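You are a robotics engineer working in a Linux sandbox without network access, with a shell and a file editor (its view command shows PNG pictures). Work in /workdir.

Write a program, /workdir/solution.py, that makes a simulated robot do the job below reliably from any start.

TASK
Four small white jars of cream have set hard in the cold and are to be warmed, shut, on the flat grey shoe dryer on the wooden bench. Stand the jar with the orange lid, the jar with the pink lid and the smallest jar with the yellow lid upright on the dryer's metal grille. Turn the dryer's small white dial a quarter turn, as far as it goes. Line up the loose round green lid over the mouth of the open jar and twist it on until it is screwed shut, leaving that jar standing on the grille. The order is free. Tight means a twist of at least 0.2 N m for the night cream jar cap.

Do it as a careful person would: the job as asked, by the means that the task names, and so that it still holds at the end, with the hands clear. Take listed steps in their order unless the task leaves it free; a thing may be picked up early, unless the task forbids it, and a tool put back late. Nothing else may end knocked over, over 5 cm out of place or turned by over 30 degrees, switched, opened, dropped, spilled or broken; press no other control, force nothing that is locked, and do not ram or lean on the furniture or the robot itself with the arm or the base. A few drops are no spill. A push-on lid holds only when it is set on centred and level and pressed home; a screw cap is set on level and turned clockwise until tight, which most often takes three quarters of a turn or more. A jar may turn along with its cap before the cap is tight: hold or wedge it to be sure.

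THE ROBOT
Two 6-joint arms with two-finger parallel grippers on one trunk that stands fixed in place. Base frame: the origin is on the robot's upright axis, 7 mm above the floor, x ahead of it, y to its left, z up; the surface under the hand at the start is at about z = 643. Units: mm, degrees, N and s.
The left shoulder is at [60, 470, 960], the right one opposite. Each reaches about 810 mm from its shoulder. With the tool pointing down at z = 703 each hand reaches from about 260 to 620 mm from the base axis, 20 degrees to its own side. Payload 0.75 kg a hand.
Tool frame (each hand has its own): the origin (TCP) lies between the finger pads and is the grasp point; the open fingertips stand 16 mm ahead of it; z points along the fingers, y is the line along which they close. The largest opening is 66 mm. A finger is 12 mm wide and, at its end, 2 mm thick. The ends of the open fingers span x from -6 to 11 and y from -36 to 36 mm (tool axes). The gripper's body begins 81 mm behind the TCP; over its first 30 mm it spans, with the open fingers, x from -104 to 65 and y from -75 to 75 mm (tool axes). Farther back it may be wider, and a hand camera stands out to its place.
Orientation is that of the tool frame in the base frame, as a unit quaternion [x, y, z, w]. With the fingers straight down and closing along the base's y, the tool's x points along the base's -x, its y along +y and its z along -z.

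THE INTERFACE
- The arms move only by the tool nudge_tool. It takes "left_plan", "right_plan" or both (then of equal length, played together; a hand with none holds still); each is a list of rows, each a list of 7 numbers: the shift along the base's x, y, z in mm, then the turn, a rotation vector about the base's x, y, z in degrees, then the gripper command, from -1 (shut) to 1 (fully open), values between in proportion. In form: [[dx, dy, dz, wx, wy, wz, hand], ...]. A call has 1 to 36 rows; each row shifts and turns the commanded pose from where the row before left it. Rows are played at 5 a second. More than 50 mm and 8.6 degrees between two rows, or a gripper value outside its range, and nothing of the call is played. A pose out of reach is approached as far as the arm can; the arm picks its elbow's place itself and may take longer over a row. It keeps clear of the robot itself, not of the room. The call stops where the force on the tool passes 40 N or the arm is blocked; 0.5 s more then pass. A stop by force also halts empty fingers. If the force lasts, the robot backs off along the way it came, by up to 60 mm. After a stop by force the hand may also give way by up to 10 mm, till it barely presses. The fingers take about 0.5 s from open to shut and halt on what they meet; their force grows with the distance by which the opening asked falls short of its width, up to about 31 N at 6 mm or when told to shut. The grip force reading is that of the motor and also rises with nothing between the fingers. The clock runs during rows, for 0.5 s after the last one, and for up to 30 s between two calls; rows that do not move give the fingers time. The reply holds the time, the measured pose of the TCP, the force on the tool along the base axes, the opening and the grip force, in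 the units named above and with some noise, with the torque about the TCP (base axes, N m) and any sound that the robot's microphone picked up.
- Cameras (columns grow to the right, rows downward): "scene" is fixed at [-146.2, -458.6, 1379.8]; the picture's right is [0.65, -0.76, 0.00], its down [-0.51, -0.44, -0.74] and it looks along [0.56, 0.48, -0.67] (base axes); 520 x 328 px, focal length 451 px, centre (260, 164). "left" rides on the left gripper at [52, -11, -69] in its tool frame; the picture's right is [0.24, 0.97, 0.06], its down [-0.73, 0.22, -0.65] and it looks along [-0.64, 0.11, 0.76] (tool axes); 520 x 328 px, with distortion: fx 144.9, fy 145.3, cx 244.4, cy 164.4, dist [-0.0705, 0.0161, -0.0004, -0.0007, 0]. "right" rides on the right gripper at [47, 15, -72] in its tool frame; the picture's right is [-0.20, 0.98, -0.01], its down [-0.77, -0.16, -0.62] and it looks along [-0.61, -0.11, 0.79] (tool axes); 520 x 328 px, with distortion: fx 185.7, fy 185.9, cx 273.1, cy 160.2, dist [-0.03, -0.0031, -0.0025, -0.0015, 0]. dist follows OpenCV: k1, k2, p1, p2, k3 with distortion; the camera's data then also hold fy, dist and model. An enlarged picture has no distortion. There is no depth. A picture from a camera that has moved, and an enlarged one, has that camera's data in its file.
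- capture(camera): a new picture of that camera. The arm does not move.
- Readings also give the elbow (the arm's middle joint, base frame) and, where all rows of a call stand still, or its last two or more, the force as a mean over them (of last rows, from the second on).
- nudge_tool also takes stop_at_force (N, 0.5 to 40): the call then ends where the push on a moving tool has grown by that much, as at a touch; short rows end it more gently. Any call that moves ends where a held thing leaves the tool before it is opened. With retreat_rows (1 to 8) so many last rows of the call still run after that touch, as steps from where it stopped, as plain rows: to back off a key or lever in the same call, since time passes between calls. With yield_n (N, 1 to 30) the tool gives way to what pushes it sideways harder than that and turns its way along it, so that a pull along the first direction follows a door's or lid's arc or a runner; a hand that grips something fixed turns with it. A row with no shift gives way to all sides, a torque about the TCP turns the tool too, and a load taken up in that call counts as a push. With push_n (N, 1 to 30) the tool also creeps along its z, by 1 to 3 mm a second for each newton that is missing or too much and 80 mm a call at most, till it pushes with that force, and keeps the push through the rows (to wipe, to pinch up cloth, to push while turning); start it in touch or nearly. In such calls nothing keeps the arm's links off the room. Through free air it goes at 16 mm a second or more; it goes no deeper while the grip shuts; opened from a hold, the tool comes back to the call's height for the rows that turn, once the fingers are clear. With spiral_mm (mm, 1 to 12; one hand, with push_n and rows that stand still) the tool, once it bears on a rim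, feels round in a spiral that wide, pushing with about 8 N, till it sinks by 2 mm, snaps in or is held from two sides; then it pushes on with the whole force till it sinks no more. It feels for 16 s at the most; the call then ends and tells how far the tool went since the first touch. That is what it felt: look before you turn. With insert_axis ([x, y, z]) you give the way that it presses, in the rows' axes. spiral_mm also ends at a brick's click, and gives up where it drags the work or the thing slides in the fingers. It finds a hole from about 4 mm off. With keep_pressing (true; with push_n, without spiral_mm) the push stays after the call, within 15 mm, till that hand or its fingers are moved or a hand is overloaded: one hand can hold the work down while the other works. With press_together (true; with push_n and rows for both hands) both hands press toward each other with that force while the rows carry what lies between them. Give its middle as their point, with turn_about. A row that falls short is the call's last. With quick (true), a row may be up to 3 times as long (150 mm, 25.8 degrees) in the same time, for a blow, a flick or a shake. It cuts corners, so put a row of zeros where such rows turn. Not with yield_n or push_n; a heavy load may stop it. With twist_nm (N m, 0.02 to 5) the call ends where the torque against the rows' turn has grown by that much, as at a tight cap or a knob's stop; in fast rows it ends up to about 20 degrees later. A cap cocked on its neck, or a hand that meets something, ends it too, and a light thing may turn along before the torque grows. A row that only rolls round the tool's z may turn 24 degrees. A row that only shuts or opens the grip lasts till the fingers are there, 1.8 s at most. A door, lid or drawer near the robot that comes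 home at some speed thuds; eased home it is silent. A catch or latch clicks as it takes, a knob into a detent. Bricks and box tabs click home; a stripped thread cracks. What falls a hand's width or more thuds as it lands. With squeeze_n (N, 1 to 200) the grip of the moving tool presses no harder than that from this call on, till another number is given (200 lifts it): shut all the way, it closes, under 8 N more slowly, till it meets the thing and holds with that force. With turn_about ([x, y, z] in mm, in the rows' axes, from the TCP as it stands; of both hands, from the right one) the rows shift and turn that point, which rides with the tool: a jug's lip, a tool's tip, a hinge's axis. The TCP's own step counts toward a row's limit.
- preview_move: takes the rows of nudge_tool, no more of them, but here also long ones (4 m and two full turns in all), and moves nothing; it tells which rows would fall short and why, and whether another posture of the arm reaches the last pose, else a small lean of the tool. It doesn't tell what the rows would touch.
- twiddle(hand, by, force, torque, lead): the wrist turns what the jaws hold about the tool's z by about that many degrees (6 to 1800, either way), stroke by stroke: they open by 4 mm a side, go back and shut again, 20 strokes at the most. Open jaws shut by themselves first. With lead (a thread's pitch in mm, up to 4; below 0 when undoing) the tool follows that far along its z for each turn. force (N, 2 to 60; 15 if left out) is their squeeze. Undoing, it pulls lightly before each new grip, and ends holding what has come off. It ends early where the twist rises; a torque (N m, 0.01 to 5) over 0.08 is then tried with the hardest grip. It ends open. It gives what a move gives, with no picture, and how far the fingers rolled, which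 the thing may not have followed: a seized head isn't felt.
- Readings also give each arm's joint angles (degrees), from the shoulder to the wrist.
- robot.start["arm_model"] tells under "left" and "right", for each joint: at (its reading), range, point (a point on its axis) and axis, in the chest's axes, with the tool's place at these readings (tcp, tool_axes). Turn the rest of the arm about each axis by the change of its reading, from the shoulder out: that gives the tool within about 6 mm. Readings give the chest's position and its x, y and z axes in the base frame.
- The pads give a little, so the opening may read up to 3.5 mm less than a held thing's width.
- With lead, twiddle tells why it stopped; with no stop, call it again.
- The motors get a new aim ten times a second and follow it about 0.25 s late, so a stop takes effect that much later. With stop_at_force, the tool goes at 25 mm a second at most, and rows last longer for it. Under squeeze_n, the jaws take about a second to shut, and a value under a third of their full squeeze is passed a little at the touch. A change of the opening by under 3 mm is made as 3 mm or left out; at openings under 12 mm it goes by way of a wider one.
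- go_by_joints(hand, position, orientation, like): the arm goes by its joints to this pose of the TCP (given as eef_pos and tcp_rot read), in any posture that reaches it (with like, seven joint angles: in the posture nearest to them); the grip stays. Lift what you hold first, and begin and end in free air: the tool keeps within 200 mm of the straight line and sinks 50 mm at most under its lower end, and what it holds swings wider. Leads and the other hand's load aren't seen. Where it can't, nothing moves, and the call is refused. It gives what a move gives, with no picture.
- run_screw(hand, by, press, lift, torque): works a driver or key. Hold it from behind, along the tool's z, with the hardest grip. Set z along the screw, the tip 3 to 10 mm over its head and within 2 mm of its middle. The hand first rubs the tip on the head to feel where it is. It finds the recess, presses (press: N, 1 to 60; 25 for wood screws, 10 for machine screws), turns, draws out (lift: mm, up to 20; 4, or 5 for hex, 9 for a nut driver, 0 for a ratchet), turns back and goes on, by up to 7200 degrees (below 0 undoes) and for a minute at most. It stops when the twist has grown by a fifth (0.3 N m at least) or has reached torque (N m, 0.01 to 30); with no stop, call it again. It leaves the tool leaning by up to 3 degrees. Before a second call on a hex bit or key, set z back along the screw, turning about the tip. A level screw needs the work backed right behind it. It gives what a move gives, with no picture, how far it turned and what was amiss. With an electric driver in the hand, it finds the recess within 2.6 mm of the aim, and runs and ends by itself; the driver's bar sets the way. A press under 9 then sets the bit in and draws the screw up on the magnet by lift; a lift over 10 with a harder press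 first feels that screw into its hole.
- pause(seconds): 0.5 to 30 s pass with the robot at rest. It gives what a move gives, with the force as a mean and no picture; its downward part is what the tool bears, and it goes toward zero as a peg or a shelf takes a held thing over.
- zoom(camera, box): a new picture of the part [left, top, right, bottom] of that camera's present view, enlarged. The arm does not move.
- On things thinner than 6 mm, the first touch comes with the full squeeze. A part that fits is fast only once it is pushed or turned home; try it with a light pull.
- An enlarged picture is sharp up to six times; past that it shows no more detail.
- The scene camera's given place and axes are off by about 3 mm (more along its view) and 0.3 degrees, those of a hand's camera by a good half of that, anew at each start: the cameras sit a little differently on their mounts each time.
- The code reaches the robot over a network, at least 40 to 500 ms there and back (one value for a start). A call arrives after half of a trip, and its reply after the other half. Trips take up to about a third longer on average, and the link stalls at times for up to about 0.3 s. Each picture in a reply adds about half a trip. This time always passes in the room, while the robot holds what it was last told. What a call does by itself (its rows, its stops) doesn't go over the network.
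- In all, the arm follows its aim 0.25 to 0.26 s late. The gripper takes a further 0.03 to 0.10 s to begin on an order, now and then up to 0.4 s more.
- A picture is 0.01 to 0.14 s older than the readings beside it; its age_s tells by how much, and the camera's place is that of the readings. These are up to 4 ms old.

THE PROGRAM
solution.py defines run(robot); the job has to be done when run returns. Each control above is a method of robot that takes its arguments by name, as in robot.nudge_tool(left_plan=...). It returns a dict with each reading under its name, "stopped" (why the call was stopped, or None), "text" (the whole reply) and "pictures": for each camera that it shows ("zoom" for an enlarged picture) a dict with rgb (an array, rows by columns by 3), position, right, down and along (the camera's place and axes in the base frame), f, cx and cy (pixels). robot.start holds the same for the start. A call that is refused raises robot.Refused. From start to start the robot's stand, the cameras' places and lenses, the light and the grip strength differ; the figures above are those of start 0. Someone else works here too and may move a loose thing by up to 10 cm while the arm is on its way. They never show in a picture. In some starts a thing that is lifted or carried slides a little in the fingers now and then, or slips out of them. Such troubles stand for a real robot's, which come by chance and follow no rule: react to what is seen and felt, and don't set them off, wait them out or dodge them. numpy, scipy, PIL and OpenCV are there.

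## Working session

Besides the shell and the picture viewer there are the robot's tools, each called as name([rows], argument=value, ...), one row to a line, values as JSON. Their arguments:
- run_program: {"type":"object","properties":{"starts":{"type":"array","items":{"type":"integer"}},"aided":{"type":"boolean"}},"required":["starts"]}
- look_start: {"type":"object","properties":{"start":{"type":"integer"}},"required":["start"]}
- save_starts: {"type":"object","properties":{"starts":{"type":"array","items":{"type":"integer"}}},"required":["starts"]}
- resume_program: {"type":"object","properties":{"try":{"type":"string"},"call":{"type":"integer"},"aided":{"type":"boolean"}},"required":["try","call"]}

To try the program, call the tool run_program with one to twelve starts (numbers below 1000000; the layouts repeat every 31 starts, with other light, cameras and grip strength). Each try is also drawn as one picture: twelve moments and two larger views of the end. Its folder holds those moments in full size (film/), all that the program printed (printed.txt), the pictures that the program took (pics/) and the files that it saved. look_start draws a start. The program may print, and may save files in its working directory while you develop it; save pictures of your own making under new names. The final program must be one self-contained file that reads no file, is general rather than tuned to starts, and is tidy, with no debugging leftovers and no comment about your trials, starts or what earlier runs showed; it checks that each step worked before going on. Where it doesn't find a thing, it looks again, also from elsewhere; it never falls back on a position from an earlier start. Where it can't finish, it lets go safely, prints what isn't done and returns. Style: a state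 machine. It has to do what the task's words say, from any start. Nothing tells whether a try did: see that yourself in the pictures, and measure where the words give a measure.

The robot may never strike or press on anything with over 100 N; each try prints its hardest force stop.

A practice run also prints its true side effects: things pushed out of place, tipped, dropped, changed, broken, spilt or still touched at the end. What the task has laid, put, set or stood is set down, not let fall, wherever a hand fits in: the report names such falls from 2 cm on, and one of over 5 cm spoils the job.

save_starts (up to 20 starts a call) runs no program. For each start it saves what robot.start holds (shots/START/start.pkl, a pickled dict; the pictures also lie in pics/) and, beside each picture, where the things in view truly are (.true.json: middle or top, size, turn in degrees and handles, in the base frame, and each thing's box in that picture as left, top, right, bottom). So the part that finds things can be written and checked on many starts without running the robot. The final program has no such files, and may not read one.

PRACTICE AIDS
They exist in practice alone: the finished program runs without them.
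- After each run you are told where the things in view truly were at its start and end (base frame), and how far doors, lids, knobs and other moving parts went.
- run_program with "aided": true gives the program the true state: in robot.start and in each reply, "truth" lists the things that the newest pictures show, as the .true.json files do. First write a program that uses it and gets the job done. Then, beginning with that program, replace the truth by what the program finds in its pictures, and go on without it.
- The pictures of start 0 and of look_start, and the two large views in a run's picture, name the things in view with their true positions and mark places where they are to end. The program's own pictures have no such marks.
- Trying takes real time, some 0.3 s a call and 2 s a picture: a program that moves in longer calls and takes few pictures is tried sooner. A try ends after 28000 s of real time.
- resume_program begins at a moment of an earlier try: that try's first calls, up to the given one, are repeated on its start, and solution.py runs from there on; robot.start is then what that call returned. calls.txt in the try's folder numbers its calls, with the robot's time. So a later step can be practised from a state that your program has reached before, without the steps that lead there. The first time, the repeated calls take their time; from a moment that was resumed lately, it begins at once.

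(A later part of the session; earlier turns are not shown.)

```bash
cd /workdir; cat src/c_job.py
```

```text
# --------------------------------------------------------------------------- whereabouts

Sighting = namedtuple("Sighting", "thing top score")
LEAST_SCORE = 0.25
MEASURED = 10.0


def apart(a, b):
    return np.linalg.norm((a - b)[..., :2], axis=-1)


def overlap(a, b):
    """Whether two things are the same, or one is a part of the other."""
    return any({a.name, b.name} <= {SHUT_JAR.name, part.name} for part in (LID, OPEN_JAR)) or a.name == b.name


def best_set(sightings):
    """The sightings that score most together, no two of them of one thing or at one place."""
    if not sightings:
        return []
    first, *rest = sightings
    others = [s for s in rest if not overlap(s.thing, first.thing) and apart(s.top, first.top) > 35.0]
    choices = [first, *best_set(others)], best_set(rest)
    return max(choices, key=lambda choice: sum(s.score - LEAST_SCORE for s in choice))


class Places(dict):
    """For each thing that stands about, where its top most likely is."""

    def __init__(self):
        super().__init__()
        self.sightings, self.mistakes, self.last = [], [], {}

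    def revise(self, outdated, new=()):
        self.sightings = [s for s in self.sightings if not outdated(s)] + list(new)
        self.clear()
        self.update({s.thing: s.top for s in best_set(self.sightings)})

    def accounts_for(self, thing):
        return any(overlap(thing, other) for other in self)

    def is_sure(self, thing):
        return any(overlap(thing, s.thing) and s.score == MEASURED for s in self.sightings)

    def remember(self, thing, top):
        """Note where a thing last was."""
        self.start_afresh(thing)
        self.last[thing] = top

    def surprise(self, thing, tops):
        """How unlikely each place is: far from where the thing last was, or searched in vain before."""
        changes = [np.interp(apart(tops, top), [110.0, 200.0], [0.0, 0.3]) + 0.35 * (other.name != thing.name)
                   for other, top in self.last.items() if overlap(other, thing)]
        searched = [apart(tops, s.top) < 25.0 for s in self.mistakes if s.thing is thing]
        return np.min(changes or [0.0], 0) + 0.25 * np.sum(searched, 0)

    def sight(self, thing, tops, scores):
        """Take in a view's scores for the places of a thing, and keep its three best sightings."""
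        scores = scores - self.surprise(thing, tops)
        found = [Sighting(thing, tops[i], scores[i]) for i in np.flatnonzero(scores > LEAST_SCORE)]
        kept = []
        for s in sorted(found + [s for s in self.sightings if s.thing is thing], key=lambda s: -s.score):
            if len(kept) < 3 and all(apart(s.top, better.top) > 35.0 for better in kept):
                kept.append(s)
        self.revise(lambda s: s.thing is thing, kept)

    def fix(self, thing, top):
        """Take in a place that was measured from close by."""
        self.remember(thing, top)
        self.assume(thing, top)

    def assume(self, thing, top):
        """Go by this place until it is looked at from close by."""
        self.revise(lambda s: overlap(s.thing, thing) or apart(s.top, top) <= 35.0, [Sighting(thing, top, MEASURED)])

    def take(self, thing):
        """Strike out the thing's sightings, and return its place."""
        top = self[thing]
        self.revise(lambda s: overlap(s.thing, thing))
        return top

    def question(self, thing):
        """Let a measured place count as a faint sighting only."""
        faint = [s._replace(score=2 * LEAST_SCORE) for s in self.sightings if s.thing is thing]
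        self.revise(lambda s: s.thing is thing, faint)

    def doubt(self, thing):
        """Strike out a place at which the thing was not found."""
        self.mistakes.append(Sighting(thing, self.take(thing), 0.0))

    def start_afresh(self, thing):
        """Forget all that speaks against any place of the thing."""
        self.mistakes = [s for s in self.mistakes if not overlap(s.thing, thing)]
        self.last = {other: place for other, place in self.last.items() if not overlap(other, thing)}


# ----------------------------------------------------------------------------------- job

Load = namedtuple("Load", "thing top axis origin")
Hold = namedtuple("Hold", "arm tilt anchor cost")
HAND = hand_points()
STRAIGHT = [(0, 0)]
LEANS = list(itertools.product((0, 8, 16, 20, 24, 28, 32, 36, 42, -10, -20, -30), (0, -10, 10, -20, 20)))
SIDE_LEAN_COSTS = {45: 0, 55: 10, 36: 25, **{lean: 70 + abs(lean) for lean in range(-30, 21, 10)}}
MOST_TRIES = 6
SCREW_STRETCH = 555.0  # from the shoulder to the wrist
LID_INSIDE = 26.0
LEVELLING = (22, -5, -6.5), (15, -6, -7), (8, -7, -7.5), (3, -7, -8), (0, -6, -8)  # the hooked lid's slant, out, up
ON_THREAD = 61.2  # height of the green lid's top where its thread begins
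TIGHT = 0.2
EDGE_MARGIN = 6.0
ROLL_TIP = FINGERTIP * UP  # between the fingertips, on the axis that the hand rolls round

SHUT_STEP = "screw the green lid on tight"
DIAL_STEP = "turn the dial as far as it goes"
JAR_STEPS = {f"stand {jar.name} on the grille": jar for jar in LYING}
STEPS = [SHUT_STEP, *JAR_STEPS, DIAL_STEP]


class State(Enum):
    SURVEY = auto()
    CHOOSE = auto()
    BRING_NEAR = auto()
    TAKE_LID = auto()
    TURN_LID_OVER = auto()
    SET_LID = auto()
    SCREW = auto()
    TIGHTEN = auto()
    LOOSEN = auto()
    TAKE_LID_OFF = auto()
    CHECK_JAR = auto()
    TAKE_JAR = auto()
    TAKE_LYING_JAR = auto()
    LAY_JAR = auto()
    STAND_JAR = auto()
    TURN_DIAL = auto()
    INSPECT = auto()
    RECOVER = auto()
    FINISH = auto()
    END = auto()


def stance(point, anchor, yaw, tilt=DOWN):
    """The pose of the hand that has its anchor (in the tool's frame) at the point."""
    R = rot([0, 0, yaw]) @ tilt
    return Pose(point - R @ anchor, R)


def side_grasp(middle, axis, lean, way, bank=0.0):
    """The pose that grips the lid of a lying jar, the hand leaning toward the lid's face. Way is 1 or -1."""
    tilt = rot([bank, 0, 0]) @ rot([0, lean, 0]) @ DOWN * [way, way, 1]
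    return stance(middle, FINGERTIP - 11.0 * UP, heading(axis), tilt)


def drawn_back(arm, azimuth):
    """The pose of a hand that waits high up and near its shoulder."""
    return stance(arm.chain.shoulder + rot([0, 0, azimuth]) @ [230.0, 0.0, 30.0], np.zeros(3), azimuth)


def backed_off(pose, distance):
    return pose.moved(-distance * pose.R[:, 2])


def yaw_of(pose):
    return heading(pose.R[:, 1]) - 90.0


class Job:
    """The state machine. Each state is a method that returns the next state."""

    def __init__(self, robot):
        self.robot = robot
        readings = dict(robot.start)
        self.arms = [Arm(robot, name, readings) for name in ("left", "right")]
        self.scene_lens = View(readings["pictures"]["scene"])
        self.dryer = self.scene_error = self.scene_cast = None
        self.arm = None
        self.load = None
        self.places = Places()
        self.home = None
        self.twists = []
        self.step = None
        self.done, self.inspected, self.upset = set(), set(), set()
        self.tries = Counter()

    def run(self):
        state = State.SURVEY
        while state is not State.END:
            try:
                state = getattr(self, state.name.lower())()
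            except (Setback, ValueError, LookupError, self.robot.Refused) as trouble:
                print(f"{state.name}: {trouble}")
                self.tries[state] += 1
                state = self.after_setback(state)

    def after_setback(self, state):
        if state is State.FINISH:
            return State.END
        if state is State.SURVEY or state in (State.RECOVER, State.LAY_JAR) and self.load is not None:
            return state if self.tries[state] < MOST_TRIES else State.FINISH
        return State.CHOOSE if state is State.RECOVER else State.RECOVER

    # ------------------------------------------------------------------------ planning

    def cans(self, skip=None):
        """The things that may stand about, as (top, radius)."""
        doubted = [(s.thing, s.top) for s in self.places.mistakes if not self.places.is_sure(s.thing)]
        things = [(DIAL, self.dryer.apply(DIAL_TOP)), *self.places.items(), *doubted]
        return [(top + UP * min(thing.radius, thing.length), max(thing.radius, thing.length))
                for thing, top in things if not (skip and thing.name == skip.name)]

    def shape(self):
        """Points on the working hand and on what it holds."""
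        if self.load is None:
            return HAND
        thing, top, axis, _ = self.load
        return np.vstack([HAND, can_points(top, axis, thing.radius, thing.height)])

    def best_option(self, options, skip=None, lead=45.0):
        """Of the options (cost, arm, poses), the arm and first pose of the best one that is clear of the room.

        Lead is the way over which each pose is approached.
        """
        least, best = math.inf, None
        options = [(cost + max(map(arm.strain, poses)), arm, poses) for cost, arm, poses in options]
        for cost, arm, poses in sorted(options, key=lambda option: option[0]):
            if cost >= least:
                break
            ends = [backed_off(pose, way) for pose in poses for way in (0.0, lead)]
            gap = clearances(ends, HAND, self.dryer, self.cans(skip)).min()
            cost += np.interp(gap, [0.0, 7.0, 18.0], [90.0, 28.0, 0.0], left=math.inf)
            if cost < least:
                cost += max(arm.cramp(end) for end in ends)
            if cost < least:
                least, best = cost, (arm, poses[0])
        if best is None:
            raise Setback("there is no clear way to bring a hand there")
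        return best

    def plan(self, holds, spots, roll=0.0, **options):
        """The arm and pose that best bring a hold's anchor to a spot.

        Spots are (point, cost). Roll is the wanted yaw against the arm's heading.
        """
        choices = []
        for hold, (point, cost), turn in itertools.product(holds, spots, np.arange(-150.0, 151.0, 10.0)):
            pose = stance(point, hold.anchor, hold.arm.azimuth(point) + turn, hold.tilt)
            choices.append((hold.cost + cost + 0.05 * abs(turn - roll), hold.arm, [pose]))
        return self.best_option(choices, **options)

    def plan_over(self, arms, spots, anchors, leans=LEANS, goals=(), **options):
        """Like plan, for an empty hand that leans as little as lets it reach one of the goals afterwards.

        The earlier anchors are preferred.
        """
        holds = []
        for arm, (lean, bank), (rank, anchor) in itertools.product(arms, leans, enumerate(anchors)):
            tilt = rot([bank, 0, 0]) @ rot([0, -lean, 0]) @ DOWN
            cost = 0.5 * abs(lean) + 2.5 * abs(bank) + 4.0 * (arm is not self.arm) + 25.0 * rank
            onward = min((0.5 * cost + arm.strain(stance(goal + UP * 100.0, anchor, arm.azimuth(goal), tilt))
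                          for goal, cost in goals), default=0.0)
            holds.append(Hold(arm, tilt, anchor, cost + onward))
        return self.plan(holds, spots, **options)

    def free_spots(self, thing, near, pull):
        """Places on the grille with room for a thing; pull is the cost of each mm away from near."""
        cans = self.cans(thing)
        if self.home is not None and not overlap(thing, SHUT_JAR):
            cans.append((self.home, SHUT_JAR.radius))
        spots = self.dryer.apply(lattice(np.arange(-100.0, 101.0, 20.0), SLAT_V[1:-2] + 10.0, [0.0]))
        room = np.min([apart(spots, top) - radius for top, radius in cans], 0)
        outlying = (apart(spots, self.dryer.p) - 70.0).clip(0)
        costs = pull * apart(spots, near) + 0.1 * outlying + 0.5 * (70.0 - room).clip(0)
        return list(zip(spots[room > 45.0], costs[room > 45.0]))

    def final_spots(self, jar, origin):
        """Where a jar may end up: the one with the green lid belongs where it was found."""
        return self.free_spots(jar, self.home, 2.0) if jar is SHUT_JAR else self.free_spots(jar, origin, 0.05)

    def can_stand(self):
        """Whether the hand leans little enough when its load is upright."""
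        return self.load.axis[2] < -0.5

    def upright(self):
        """The hand's tilt at which its load is upright, and the load's foot in the tool's frame."""
        thing, top, axis, _ = self.load
        return rot(swing(DOWN @ axis, UP)) @ DOWN, top - axis * thing.height

    # -------------------------------------------------------------------------- moving

    def travel(self, goal):
        """Bring the working hand to a pose, over everything in its way but no higher than needed."""
        arm, start, shape = self.arm, self.arm.pose(), self.shape()
        ways = []
        for height in np.arange(min(start.p[2], goal.p[2]), 1050.0, 10.0):
            high = [pose.moved(UP * max(height - pose.p[2], 0.0)) for pose in (start, goal)]
            first, last = arm.chain.inverse(high[0], arm.joints()), arm.chain.posture(high[1])
            if first is not None and last is not None:
                ways.append((clearances(arm.arc(first, last)[1], shape, self.dryer, self.cans()).min(), high, last))
                if ways[-1][0] > 20.0:
                    break
        gap, high, last = max(ways, key=lambda way: way[0], default=(0.0, None, None))
        if gap < 5.0:
            raise Setback("there is no clear way across")
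        if high[0].p[2] > start.p[2]:
            arm.glide(high[0], step=15.0)
            arm.settle(high[0], 5.0)
        arm.sweep(last)
        arm.settle(high[1], 4.0)
        if high[1].p[2] > goal.p[2]:
            arm.glide(goal, step=15.0)
        arm.settle(goal, 2.0)

    def park(self, arm, nth=0):
        """Draw an arm back to where it hides least of the bench from the scene camera."""
        bench = self.dryer.apply(lattice([-200, -100, 0, 100, 200, 300], [-120, 0, 100], [0]))
        inward = -np.sign(arm.chain.shoulder[1])
        options = []
        for azimuth in inward * np.array([-25.0, 0.0, 30.0, 60.0, 90.0]):
            pose = drawn_back(arm, azimuth)
            gaps = arm.chain.sight_gaps(arm.chain.posture(pose), self.scene_lens.pose.p, bench)
            if clearances([pose], HAND, self.dryer, [])[0] > 10.0:
                options.append(((130.0 - gaps).clip(0).sum() + abs(azimuth - arm.azimuth(arm.pose().p)), pose))
        if options:
            self.arm = arm
            self.travel(sorted(options, key=lambda option: option[0])[nth % len(options)][1])
        self.arm = None

    def use(self, arm):
        """Make this the working arm, with the other one out of its way."""
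        if self.arm not in (None, arm):
            self.park(self.arm)
        self.arm = arm
        if arm.cast is None:
            self.calibrate()

    def grip(self, thing, arms, **options):
        """Close the fingers round an upright thing, well down its side if there is room."""
        depths, sinks = ((10.5,), (0.0,)) if thing is LID else ((19.0, 10.0), (min(thing.height - 26.0, 15.0), 0.0))
< truncated lines 342-601 >
...ed([0.0, -SLAT_PITCH * miscount(view, fit[0]), 0.0])
        seen = view.pose @ camera.inv()
        self.dryer = Pose(seen.p, rot([0, 0, heading(seen.R[:, 0])]))
        self.scene_error, self.scene_cast = self.dryer @ camera @ view.pose.inv(), colour_cast(view, camera)
        self.read_scene()
        for thing, top in self.places.items():
            self.places.remember(thing, top)
        return State.CHOOSE

    def choose(self):
        open_steps = [step for step in STEPS if step not in self.done and self.tries[step] < MOST_TRIES
                      and (SHUT_STEP in self.done or JAR_STEPS.get(step) is not SHUT_JAR)]
        if not open_steps:
            return State.FINISH if self.done <= self.inspected else State.INSPECT
        urgent = [step for step, jar in JAR_STEPS.items() if LYING[jar] in self.places]
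        self.step = min(open_steps, key=lambda step: self.tries[step] // 2 - 2 * (step in urgent))
        self.tries[self.step] += 1
        return {SHUT_STEP: State.BRING_NEAR, DIAL_STEP: State.TURN_DIAL}.get(self.step, State.CHECK_JAR)

    def bring_near(self):
        """Move the open jar and its lid, if need be, to where one hand can stand upright over both."""
        self.search(LID)
        things = (SHUT_JAR,) if SHUT_JAR in self.places else (OPEN_JAR, LID)
        lid = self.find(things[-1])
        arm = min(self.arms, key=lambda arm: apart(arm.chain.shoulder, lid))
        self.use(arm)

        def too_far(point):
            return arm.stretch(stance(np.r_[point[:2], self.dryer.p[2] + 70.0], np.zeros(3), 0.0)) - SCREW_STRETCH

        def awkward(thing):
            return too_far(self.find(thing)) > 0.0 or not self.on_grille(thing, EDGE_MARGIN)

        for thing in things:
            if awkward(thing) and not self.places.is_sure(thing):
                self.hover(thing, self.arms)
            if awkward(thing):
                spots = [(point, cost + 2.0 * max(too_far(point) + 20.0, 0.0))
                         for point, cost in self.free_spots(thing, self.places[thing], 0.3)]
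                self.grip(thing, self.arms, goals=spots)
                if thing is OPEN_JAR:
                    self.note_home()
                self.lift(thing)
                self.stand(spots)
        self.use(arm)
        return State.TAKE_LID if LID in things else State.TIGHTEN

    def take_lid(self):
        arm = self.arm
        self.grip(LID, [arm], leans=STRAIGHT)
        view = arm.zoom(cube(self.places[LID], LID.radius))
        if view and is_upturned(view, arm.camera(), self.places[LID]):
            self.let_go()
            return State.TURN_LID_OVER
        self.lift(LID)
        return State.SET_LID

    def turn_lid_over(self):
        """Take the upturned lid aslant, stand it on its rim, and ease it over between loose fingers."""
        self.grip(LID, self.arms, leans=[(36, 0)])
        self.lift(LID)
        arm, (_, top, axis, origin) = self.arm, self.load
        spots = [(point + UP * (LID.radius + 12.0), cost) for point, cost in self.free_spots(LID, origin, 0.05)]
        pose = self.plan([Hold(arm, rot([0, 40.0, 0]) @ DOWN, top + LID.radius * axis, 0.0)], spots)[1]
        self.travel(pose.moved(UP * 10.0))
        self.register()
        arm.lower(14.0, 40.0)
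        arm.set_opening(0.0, squeeze_n=6)
        start, way = arm.pose(), unit(pose.R @ axis * [1, 1, 0])
        for angle in np.radians([20.0, 40.0, 60.0]):
            arm.glide(start.moved(LID.radius * (way * 1.3 * math.sin(angle) + UP * (math.cos(angle) - 1))), step=3.0)
        self.places.fix(LID, np.r_[arm.pose().apply(top)[:2], self.dryer.p[2] + LID.height])
        self.let_go()
        return State.CHOOSE

    def set_lid(self):
        """Hook the slanted lid behind the jar's neck, which centres the jar in it, and level it."""
        arm, mouth = self.arm, self.find(OPEN_JAR)
        yaw = arm.azimuth(mouth) + 90.0

        def hooked(way, slant, out, up):
            tilt, foot = self.upright()
            side = way * rot([0, 0, yaw])[:, 1]
            level = stance(mouth, foot, yaw, tilt)
            return level.moved(out * side + up * UP, slant * np.cross(UP, side), mouth + LID_INSIDE * side)

        def lookout(way):
            R = hooked(way, 10.0, 0.0, 0.0).R
            return Pose(mouth - R @ [22.0, -way * 66.0, 85.0], R)

        way = min((1.0, -1.0), key=lambda way: sum(arm.cramp(pose) + arm.strain(pose) - way
                                                   for pose in (lookout(way), hooked(way, 22.0, 8.0, 0.0))))
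        self.travel(lookout(way))
        self.register()
        if not self.measure(OPEN_JAR, 30.0) or apart(self.places[OPEN_JAR], mouth) > 25.0:
            raise Setback("the open jar is not where it was")
        mouth = self.places[OPEN_JAR]
        self.note_home()
        self.check_load()
        arm.glide(hooked(way, 22.0, 8.0, 18.0))
        arm.settle(hooked(way, 22.0, 8.0, 6.0), 1.5)
        self.register()
        arm.settle(hooked(way, 22.0, 8.0, -6.0), 1.2)
        for waypoint in LEVELLING:
            arm.glide(hooked(way, *waypoint), step=2.0, turn_step=2.0)
            if arm.read("force")[2] > 13.0:
                break
        for force in (6.0, 10.0):
            arm.bear(force)
        self.register()
        self.check_load()
        if OPEN_JAR.height < self.dryer.local(arm.pose().apply(self.load.top))[2] < ON_THREAD + 2.3:
            return State.SCREW
        self.tries[State.SET_LID] += 1
        if self.tries[State.SET_LID] % 4 == 3:
            raise Setback("the lid does not go over the neck")
        return State.SET_LID

    def turn_lid(self, turn):
        """Roll the gripped lid clockwise, bearing on it lightly so that the jar stays."""
        arm, start = self.arm, self.arm.pose()
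        for _ in range(8):
            arm.bear(12.0 if start.p[2] - arm.pose().p[2] < 6.0 else 6.0, turn / 8)
        arm.bear(0.0)

    def screw(self):
        self.places.fix(SHUT_JAR, self.arm.pose().apply(self.load.top))
        self.load, self.twists = None, []
        self.turn_lid(240.0)
        self.let_go()
        return State.TIGHTEN

    def stroke(self, pose, turn):
        """Hold the jar down with the fingertips on its lid, and turn them step by step. Returns the twists."""
        arm, twists, force = self.arm, [], 28.0 if len(self.twists) < 20 else 32.0
        arm.set_opening(45.0)
        try:
            arm.glide(pose, step=3.0)
            arm.bear(10.0)
            posture, start, at_rest = arm.joints(), arm.pose(), []
            for share in (0.65, 0.9, 0.95):
                arm.bear(share * force, hold=posture)
                at_rest.append(arm.twist())
            while len(twists) < 6 and apart(arm.pose().p, start.p) < 7.0:
                arm.bear(force, turn, posture)
                twists.append(arm.twist() - np.mean(at_rest[1:]))
            for force in (0.0, -5.0):
                arm.bear(force)
        except Setback as trouble:
            print(f"a stroke ends early: {trouble}")
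        arm.settle(pose.moved(UP * 14.0), 4.0)
        self.let_go(20.0)
        return twists

    def tighten(self):
        """Twist the lid, a stroke at a time, until it takes enough to drag the held-down jar round."""
        pose = self.hover(SHUT_JAR, self.arms, tip=ROLL_TIP, leans=STRAIGHT, roll=40.0)
        self.note_home(SHUT_JAR)
        if self.lid_height() > ON_THREAD + 2.5:
            return State.TAKE_LID_OFF
        if len(self.twists) >= 10 and np.mean(self.twists[-8:]) >= TIGHT + 0.02:
            if self.lid_height() > SHUT_JAR.height + 2.2:
                return State.LOOSEN
            print(f"the lid takes a twist of {np.mean(self.twists[-8:]):.2f} N m")
            self.done.add(self.step)
            return State.CHOOSE
        if not self.on_grille(SHUT_JAR, EDGE_MARGIN):
            raise Setback("the jar has wandered to the grille's edge")
        self.tries[State.TIGHTEN] += 1
        if self.tries[State.TIGHTEN] % 10 == 9:
            raise Setback("the lid is not surely tight")
        self.twists += self.stroke(pose, 12.0)[1:]
        return State.TIGHTEN

    def loosen(self):
        """Undo a lid that has bound before it was down, so that it can find its thread."""
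        for _ in range(3):
            self.stroke(self.hover(SHUT_JAR, self.arms, tip=ROLL_TIP, leans=STRAIGHT, roll=-40.0), -12.0)
        self.twists = []
        return State.TIGHTEN

    def take_lid_off(self):
        """Take a lid that lies askew on the jar off again."""
        self.places.fix(LID, self.places[SHUT_JAR])
        self.grip(LID, [self.arm], leans=STRAIGHT, roll=-120.0)
        top = self.places[LID]
        self.turn_lid(-210.0)
        self.lift(LID)
        self.places.fix(OPEN_JAR, np.r_[top[:2], self.dryer.p[2] + OPEN_JAR.height])
        self.stand(self.free_spots(LID, top, 0.1))
        raise Setback("the lid lay askew on the jar")

    def check_jar(self):
        """See whether the jar lies on its side, or has been set down in its place already."""
        jar = JAR_STEPS[self.step]
        self.search(jar)
        if LYING[jar] in self.places:
            return State.TAKE_LYING_JAR
        if jar not in self.upset and self.in_place(jar) and not self.places.is_sure(jar):
            self.hover(jar, self.arms)
        if jar in self.upset or not self.in_place(jar):
            return State.TAKE_JAR
        self.done.add(self.step)
        return State.CHOOSE

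    def take_jar(self):
        jar = JAR_STEPS[self.step]
        self.grip(jar, self.arms, goals=self.final_spots(jar, self.find(jar)))
        self.lift(jar)
        return State.STAND_JAR

    def take_lying_jar(self):
        """Take a jar on its side by its lid: aslant, so that it can be stood up, or else from above."""
        jar = JAR_STEPS[self.step]
        thing = LYING[jar]

        def look_from(arm, pose, axis=None):
            self.use(arm)
            self.travel(backed_off(pose, 55.0))
            self.register()
            return self.measure_lying(thing, axis)

        over = self.plan_over(self.arms, [(self.places[thing], 0.0)], [(0.0, 0.0, 50.0)], skip=thing)
        planned, axis = look_from(*over)
        manners = itertools.product(self.arms, SIDE_LEAN_COSTS.items(), (1, -1), range(-30, 31, 10))
        arm, grasp = self.best_option([(cost + abs(bank), arm, [side_grasp(planned, axis, lean, way, bank)])
                                       for arm, (lean, cost), way, bank in manners], thing)
        middle = look_from(arm, grasp, axis)[0]
        grasp = grasp.moved(middle - planned)
        if apart(middle, planned) > 10.0:
            raise Setback(f"{jar.name} does not lie still")
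        arm.settle(backed_off(grasp, 25.0))
        self.close_on(jar, grasp)
        self.places.fix(jar, middle + axis * LID.height / 2)
        self.lift(jar, axis)
        return State.STAND_JAR if self.can_stand() else State.LAY_JAR

    def lay_jar(self):
        """Lay the held jar on the grille, turned so that it can be taken aslant."""
        arm, (jar, top, axis, _) = self.arm, self.load
        tilt, centre = rot(swing(DOWN @ axis, DOWN @ axis * [1, 1, 0])) @ DOWN, top - axis * jar.height / 2
        spots, options = self.free_spots(jar, self.dryer.p, 0.2), []
        for (point, cost), yaw, way in itertools.product(spots, range(0, 360, 15), (1, -1)):
            pose = stance(point + UP * jar.radius, centre, yaw, tilt)
            options.append((cost, arm, [pose, side_grasp(pose.apply(top), pose.R @ axis, 50.0, way)]))
        pose = self.best_option(options)[1]
        self.travel(pose.moved(UP * 25.0))
        self.register()
        arm.settle(pose.moved(UP * 8.0), 1.5)
        arm.lower(10.0, 30.0)
        self.places.fix(LYING[jar], pose.apply(top))
        self.let_go()
        return State.CHOOSE

    def stand_jar(self):
        jar = self.load.thing
        self.stand(self.final_spots(jar, self.load.origin))
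        if not self.in_place(jar):
            raise Setback(f"{jar.name} does not stand in its place on the grille")
        self.done.add(self.step)
        return State.CHOOSE

    def turn_dial(self):
        top = self.dryer.apply(DIAL_TOP)
        anchor = FINGERTIP - 11.0 * UP
        arm, pose = self.plan_over(self.arms, [(top, 0.0)], [anchor], leans=STRAIGHT, skip=DIAL, roll=60.0)
        self.use(arm)
        self.travel(backed_off(pose, 45.0))
        self.register()
        top, angle = self.read_dial(top)
        pose = stance(top, anchor, yaw_of(pose))
        arm.settle(backed_off(pose, 18.0))
        arm.settle(pose, 1.2, tries=4)
        width = arm.set_opening(0.0, squeeze_n=14)
        if abs(width - 2 * DIAL.radius) > 6.0:
            raise Setback("the fingers have not got the dial")
        top = arm.pose().apply(anchor)
        turns = np.arange(3.0, 90.0 - angle + 19.0, 3.0)
        arm.follow(arm.line([stance(top, anchor, yaw_of(pose) - turn) for turn in turns]), twist_nm=0.6)
        self.let_go()
        self.travel(backed_off(pose, 45.0))
        angle = self.read_dial(top)[1]
        print(f"the dial stands at {angle:.0f} degrees")
        if not 89.0 - self.tries[DIAL_STEP] < angle < 100.0:
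            raise Setback("the dial has not gone all the way")
        self.done.add(self.step)
        return State.CHOOSE

    def inspect(self):
        """With the hands clear, take up again each jar that the scene camera doesn't show where it was put."""
        steps = self.done - self.inspected
        self.inspected |= steps
        if self.arm is not None:
            self.park(self.arm)
        scene = self.read_scene()
        for step in steps & JAR_STEPS.keys():
            jar = JAR_STEPS[step]
            if jar not in self.places or place_scores(*scene, jar, cube(self.places[jar], 4.0)).max() < 0.4:
                self.places.question(jar)
                self.done.remove(step)
                self.tries[step] = 0
        return State.CHOOSE

    def recover(self):
        """Empty the hand: what it holds goes back to where it was taken from, or onto the grille."""
        if self.load is not None:
            self.check_load()
            if not self.can_stand():
                return State.LAY_JAR
            thing, origin = self.load.thing, self.load.origin
            back = [] if thing in self.upset else [(origin, 20.0 * self.tries[State.RECOVER] - 30.0)]
            self.stand(back + self.free_spots(thing, origin, 0.05))
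        elif self.arm is not None:
            gap = clearances([self.arm.pose()], HAND, self.dryer, self.cans())[0]
            self.let_go(45.0 if gap < 15.0 else 0.0)
        return State.CHOOSE

    def finish(self):
        for step in STEPS:
            if step not in self.done:
                print(f"Not done: {step}")
        if self.load is not None:
            self.arm.lower(8.0, 200.0)
            self.let_go()
        if self.arm is not None:
            self.park(self.arm)
        return State.END


def run(robot):
    Job(robot).run()
```

```bash
cd /workdir; sed -n 338,605p src/c_job.py
```

```text
    def grip(self, thing, arms, **options):
        """Close the fingers round an upright thing, well down its side if there is room."""
        depths, sinks = ((10.5,), (0.0,)) if thing is LID else ((19.0, 10.0), (min(thing.height - 26.0, 15.0), 0.0))
        self.close_on(thing, self.hover(thing, arms, depths, sinks, **options))

    def close_on(self, thing, grasp):
        self.arm.glide(grasp, step=6.0)
        self.arm.settle(grasp, 1.5, tries=3)
        if not -6.5 < self.arm.set_opening(0.0, squeeze_n=200) - 2 * thing.radius < 2.0:
            raise Setback(f"the fingers have not got {thing.name}")

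    def lift(self, thing, axis=UP):
        """Take up the gripped thing as the load."""
        hand, top = self.arm.pose(), self.places.take(thing)
        self.load = Load(thing, hand.local(top) * [1, 0, 1], axis @ hand.R, top - axis * thing.height)
        self.arm.glide(hand.moved(UP * 20.0), step=8.0)
        self.check_load()

    def stand(self, spots):
        """Set the load down, upright, on one of the spots, and see that it stands there."""
        arm, thing = self.arm, self.load.thing
        tilt, foot = self.upright()
        raised = [(point + UP * 10.0, cost) for point, cost in spots]
        pose = self.plan([Hold(arm, tilt, foot, 0.0)], raised, lead=25.0)[1]
        spot, yaw = pose.apply(foot) - UP * 10.0, heading((pose.R @ tilt.T)[:, 0])
        self.travel(pose.moved(UP * (25.0 if thing is OPEN_JAR else 15.0)))
        self.register()
        height, stride = (8.0, 12.0) if self.check_load() else (35.0, 6.0)
        tilt, foot = self.upright()
        arm.settle(stance(spot + UP * height, foot, yaw, tilt), 1.5)
        arm.lower(stride, height + 22.0)
        self.places.fix(thing, np.r_[arm.pose().apply(foot)[:2], spot[2] + thing.height])
        self.let_go()
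        if not self.measure(thing, 14.0):
            raise Setback(f"{thing.name} is not seen where it was set down")
        self.upset.discard(thing)

    def let_go(self, distance=45.0):
        self.load = None
        self.arm.set_opening(FULL_OPENING)
        self.arm.glide(backed_off(self.arm.pose(), distance), step=12.0)

    # ------------------------------------------------------------------------- looking

    def scene_view(self):
        lens = self.scene_lens
        px = lens.project(self.dryer.apply(lattice([-260, 380], [-190, 170], [BENCH, 60])), lens.pose)
        return zoom_on(self.robot, "scene", px, lens) or capture(self.robot, "scene")

    def read_scene(self):
        """Note where the scene camera shows the things. Returns its view, its pose and its colour cast."""
        view = self.scene_view()
        scene = view, self.scene_error @ view.pose, self.scene_cast
        self.note_things(*scene)
        return scene

    def standing_places(self, thing):
        """Where the top of the thing can be, and how unlikely each place is."""
        places = lattice(*(np.arange(*span, 3.0) for span in BENCH_SPANS), [0.0])
        on_dryer = (np.abs(places[:, 0] - 35.0) < 185.0) & (np.abs(places[:, 1]) < 160.0)
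        places[:, 2] = np.where(on_dryer, 0.0, BENCH) + thing.height
        possible = ~on_dryer | (places[:, 0] < 150.0 - 0.8 * thing.radius)
        doubt = 0.25 * (on_dryer == (thing in BENCH_JARS)) * (thing in THINGS and thing not in self.upset)
        return self.dryer.apply(places[possible]), doubt[possible]

    def note_things(self, view, camera, cast):
        """Note where a view seems to show the things that are neither held nor measured."""
        for thing in (*THINGS, *(LYING[jar] for jar in self.upset if jar in LYING)):
            if not self.places.is_sure(thing) and not (self.load and overlap(thing, self.load.thing)):
                tops, doubt = self.standing_places(thing)
                if thing is OPEN_JAR and cast is self.scene_cast:  # the arms are as grey as its foil
                    doubt += sum(arm.chain.sight_gaps(arm.joints(), camera.p, tops) < 70.0 for arm in self.arms) * 0.4
                self.places.sight(thing, tops, place_scores(view, camera, cast, thing, tops) - doubt)

    def look_round(self):
        self.note_things(self.arm.capture(), self.arm.camera(), self.arm.cast)
        self.read_scene()

    def search(self, thing):
        """Look for a thing as long as it is missing: with the scene camera, then from over the bench."""
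        if not self.places.accounts_for(thing):
            if self.arm is not None and self.load is None:
                self.park(self.arm)
            self.read_scene()
        lookouts = [(300, -70, BENCH), (-200, -70, BENCH), (0, -60, 0), (320, 60, BENCH), (-200, 70, BENCH), (0, 70, 0)]
        for lookout in self.dryer.apply(lookouts):
            if self.places.accounts_for(thing):
                break
            try:
                arm, pose = self.plan_over([self.arm] if self.load else self.arms, [(lookout, 0.0)],
                                           [(-40.0, 0.0, 190.0)], lead=0.0)
            except Setback:
                continue
            self.use(arm)
            self.travel(pose)
            self.look_round()

    def find(self, thing):
        """The rough place of a thing's top."""
        self.search(thing)
        if thing not in self.places:
            self.places.start_afresh(thing)
            raise Setback(f"{thing.name} is not to be seen")
        return self.places[thing]

    def calibrate(self):
        """Learn how the working hand's camera sits and where the hand truly is, over the grille."""
        arm = self.arm
        spots = [(self.dryer.apply([u, v, 0.0]), 0.1 * math.hypot(u, v + 20)) for u in (-60, 0, 60) for v in (-70, -20)]
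        for roll in (0.0, 50.0, -50.0, 100.0):
            self.travel(self.plan_over([arm], spots, [(-42.0, 0.0, 110.0)], roll=roll, lead=0.0)[1])
            close = arm.zoom(arm.pose().apply(lattice([-14, 20], [-48, 48], [-8, 22])))
            mount = close and fit_mount(close, arm.read_pose().inv() @ close.pose, float(arm.read("width")))
            if not mount:
                continue
            arm.mount, view, hand = mount, arm.capture(), self.dryer.inv() @ arm.pose()
            fit = search_grille(view, hand @ mount, hand.p, np.array([20.0] * 3 + [4.0] * 3), 8.0, 40.0)
            if fit and fit[1] > 80 and fit[2] > 4:
                arm.cast, arm.zoom_cast = colour_cast(view, fit[0]), colour_cast(close, fit[0])
                cameras = [self.dryer @ fit[0].moved([0.0, SLAT_PITCH * slats, 0.0]) for slats in range(-2, 3)]
                arm.correct(max(cameras, key=lambda camera: self.agreement(view, camera)) @ mount.inv())
                return
        raise Setback("the hand's camera does not make out the fingers and the grille")

    def agreement(self, view, camera):
        """How well a pose of the hand's camera agrees with its readings and with the lids in its view."""
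        scores = [place_scores(view, camera, self.arm.cast, thing, cube(top, 3.0)).max()
                  for thing, top in self.places.items() if thing is not OPEN_JAR and not thing.length]
        hand = camera @ self.arm.mount.inv()
        return sum(score for score in scores if score > 0.3) - (apart(hand.p, self.arm.read_pose().p) / 22.0) ** 2

    def register(self):
        """Bring the hand's true pose up to date, if it is over the grille."""
        arm, hand = self.arm, self.dryer.inv() @ self.arm.pose()
        fit = abs(hand.p[0]) < 230.0 and fit_grille(arm.capture(), hand @ arm.mount, hand.p, np.repeat([2.0, 0.5], 3))
        if fit and fit[1] > 50:
            seen = fit[0] @ arm.mount.inv()
            u, v, z = seen.p - hand.p
            false_ends = abs(u) > 4.0
            if max(abs(v), abs(z)) < 8.0:
                arm.correct(self.dryer @ seen.moved([-u * false_ends, 0.0, 0.0]))

    def measure(self, thing, reach):
        """Measure from close by where an upright thing is. False if it isn't within reach of its place."""
        arm, guess = self.arm, self.places[thing]
        view = arm.zoom(guess + lattice(*[[-thing.radius - reach, thing.radius + reach]] * 2, [-20.0, 5.0]))
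        top = view and locate(view, arm.camera(), arm.zoom_cast, thing, guess, reach)
        if top is not None:
            self.places.fix(thing, top)
            return True
        self.places.doubt(thing)
        self.upset.add(thing)
        self.look_round()
        return False

    def measure_lying(self, thing, axis=None):
        """The middle of the lid and the axis of a jar on its side, from close by."""
        arm, middle = self.arm, self.places[thing]
        middles = middle + lattice(*[np.arange(-40.0, 41.0, 2.0)] * 2, [0.0])
        view = arm.capture()
        scores = place_scores(view, arm.camera(), arm.cast, thing, middles)
        if scores.max() < 0.33:
            self.places.doubt(thing)
            raise Setback(f"{thing.name} does not lie where it seemed to")
        _, middle, axis = fit_lying(view, arm.camera(), thing, middles[scores.argmax()], axis)
        self.places.fix(thing, middle)
        return middle, axis

    def hover(self, thing, arms, depths=(0.0,), sinks=(0.0,), tip=FINGERTIP, **options):
        """Line the open hand up just short of a thing, and return the pose at which it is to take hold.

        There the hand aims at one of the sinks below the thing's top, and its tip goes one of the depths past that.
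        """
        spare = UP * max(10.0 - thing.height + depths[0] + sinks[0], 0.0)
        anchors = [tip - UP * depth for depth in depths]
        for _ in range(5):
            top = self.find(thing)
            spots = [(top + spare - UP * sink, 20.0 * rank) for rank, sink in enumerate(sinks)]
            try:
                arm, pose = self.plan_over(arms, spots, anchors, skip=thing, **options)
            except Setback:
                if self.places.is_sure(thing):
                    raise
                self.places.doubt(thing)
                continue
            self.use(arm)
            pose = pose.moved(-spare)
            depth = FINGERTIP[2] - pose.local(top)[2]
            self.travel(backed_off(pose, max(depth + 43.0, 62.0)))
            self.register()
            if self.measure(thing, 30.0) and apart(self.places[thing], top) < 8.0:
                arm.settle(backed_off(pose.moved(self.places[thing] - top), depth + 12.0), 1.5)
                if self.measure(thing, 8.0):
                    pose = pose.moved(self.places[thing] - top)
                    arm.settle(backed_off(pose, depth + 6.0))
                    return pose
        raise Setback(f"{thing.name} is not where it seemed to be")

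    def read_dial(self, top):
        """The middle of the dial's top, and how far it is turned from off."""
        view = self.arm.zoom(cube(top, 32.0))
        fit = view and fit_dial(view, self.arm.camera(), top)
        if not fit:
            raise Setback("the dial is not made out")
        return fit[0], wrap(90.0 - heading(fit[1] @ self.dryer.R))

    def check_load(self):
        """Make sure that the load is still in the fingers. Returns whether it is seen how it sits there."""
        arm, hand, (thing, top, axis, origin) = self.arm, self.arm.pose(), self.load
        if arm.read("width") < 2 * thing.radius - 12.0:
            self.note_fall(thing, hand.apply(top))
            self.let_go(0.0)
            raise Setback(f"{thing.name} has slipped out")
        if thing is OPEN_JAR or unit(arm.mount.p - top) @ axis < 0.2:
            return False
        slid = hand.apply(top) - np.outer([0.0, 7.0, 14.0, 21.0], UP)
        view = arm.zoom(hand.apply(cube(top, thing.radius + 10.0)))
        fit = view and fit_lid(view, arm.camera(), thing, slid, hand.R @ axis, 9.0, 10.0)
        if fit:
            tilted = np.linalg.norm(swing(axis, fit[1] @ hand.R)) > 3.0
            self.load = Load(thing, hand.local(fit[0]), fit[1] @ hand.R if tilted else axis, origin)
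        return bool(fit)

    def note_fall(self, thing, point):
        self.upset.add(thing)
        self.places.remember(thing, point)
        if thing is LID and OPEN_JAR in self.places and apart(self.places[OPEN_JAR], point) < 15.0:
            self.places.assume(SHUT_JAR, self.places[OPEN_JAR] + UP * 9.0)

    def note_home(self, jar=OPEN_JAR):
        """Before the jar that is to be shut is first touched, note its place on the grille."""
        if self.home is None:
            u, v, _ = self.dryer.local(self.places[jar]).clip(-110.0, 110.0)
            self.home = self.dryer.apply([u, v, SHUT_JAR.height])

    def on_grille(self, thing, margin=0.0):
        u, v, z = self.dryer.local(self.places[thing])
        return max(abs(u) - 140.0, abs(v) - 150.0) < -thing.radius - margin and abs(z - thing.height) < 9.0

    def in_place(self, jar):
        if jar not in self.places or not self.on_grille(jar):
            return False
        return jar is not SHUT_JAR or apart(self.places[jar], self.home) < 32.0

    def lid_height(self):
        return self.dryer.local(self.places[SHUT_JAR])[2]

    # -------------------------------------------------------------------------- states

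    def survey(self):
        """Find the dryer with the scene camera: roughly, and then exactly with the arms out of the way."""
        self.dryer = spot_dryer(capture(self.robot, "scene")) or self.dryer
        if self.dryer is None:
            for arm in self.arms:
                arm.glide(drawn_back(arm, arm.azimuth(arm.pose().p) / 2))
            raise Setback("the dryer is not to be seen")
        for arm in self.arms:
            self.park(arm, self.tries[State.SURVEY])
        view, prior = self.scene_view(), np.array([30.0, 30.0, 30.0, 0.1, 0.1, 10.0])
        fit = search_grille(view, self.dryer.inv() @ view.pose, np.zeros(3), prior, 0.0, 90.0)
        if not fit:
            raise Setback("the grille's slats are not made out")
        camera = fit[0].moved([0.0, -SLAT_PITCH * miscount(view, fit[0]), 0.0])
        seen = view.pose @ camera.inv()
        self.dryer = Pose(seen.p, rot([0, 0, heading(seen.R[:, 0])]))
        self.scene_error, self.scene_cast = self.dryer @ camera @ view.pose.inv(), colour_cast(view, camera)
        self.read_scene()
```

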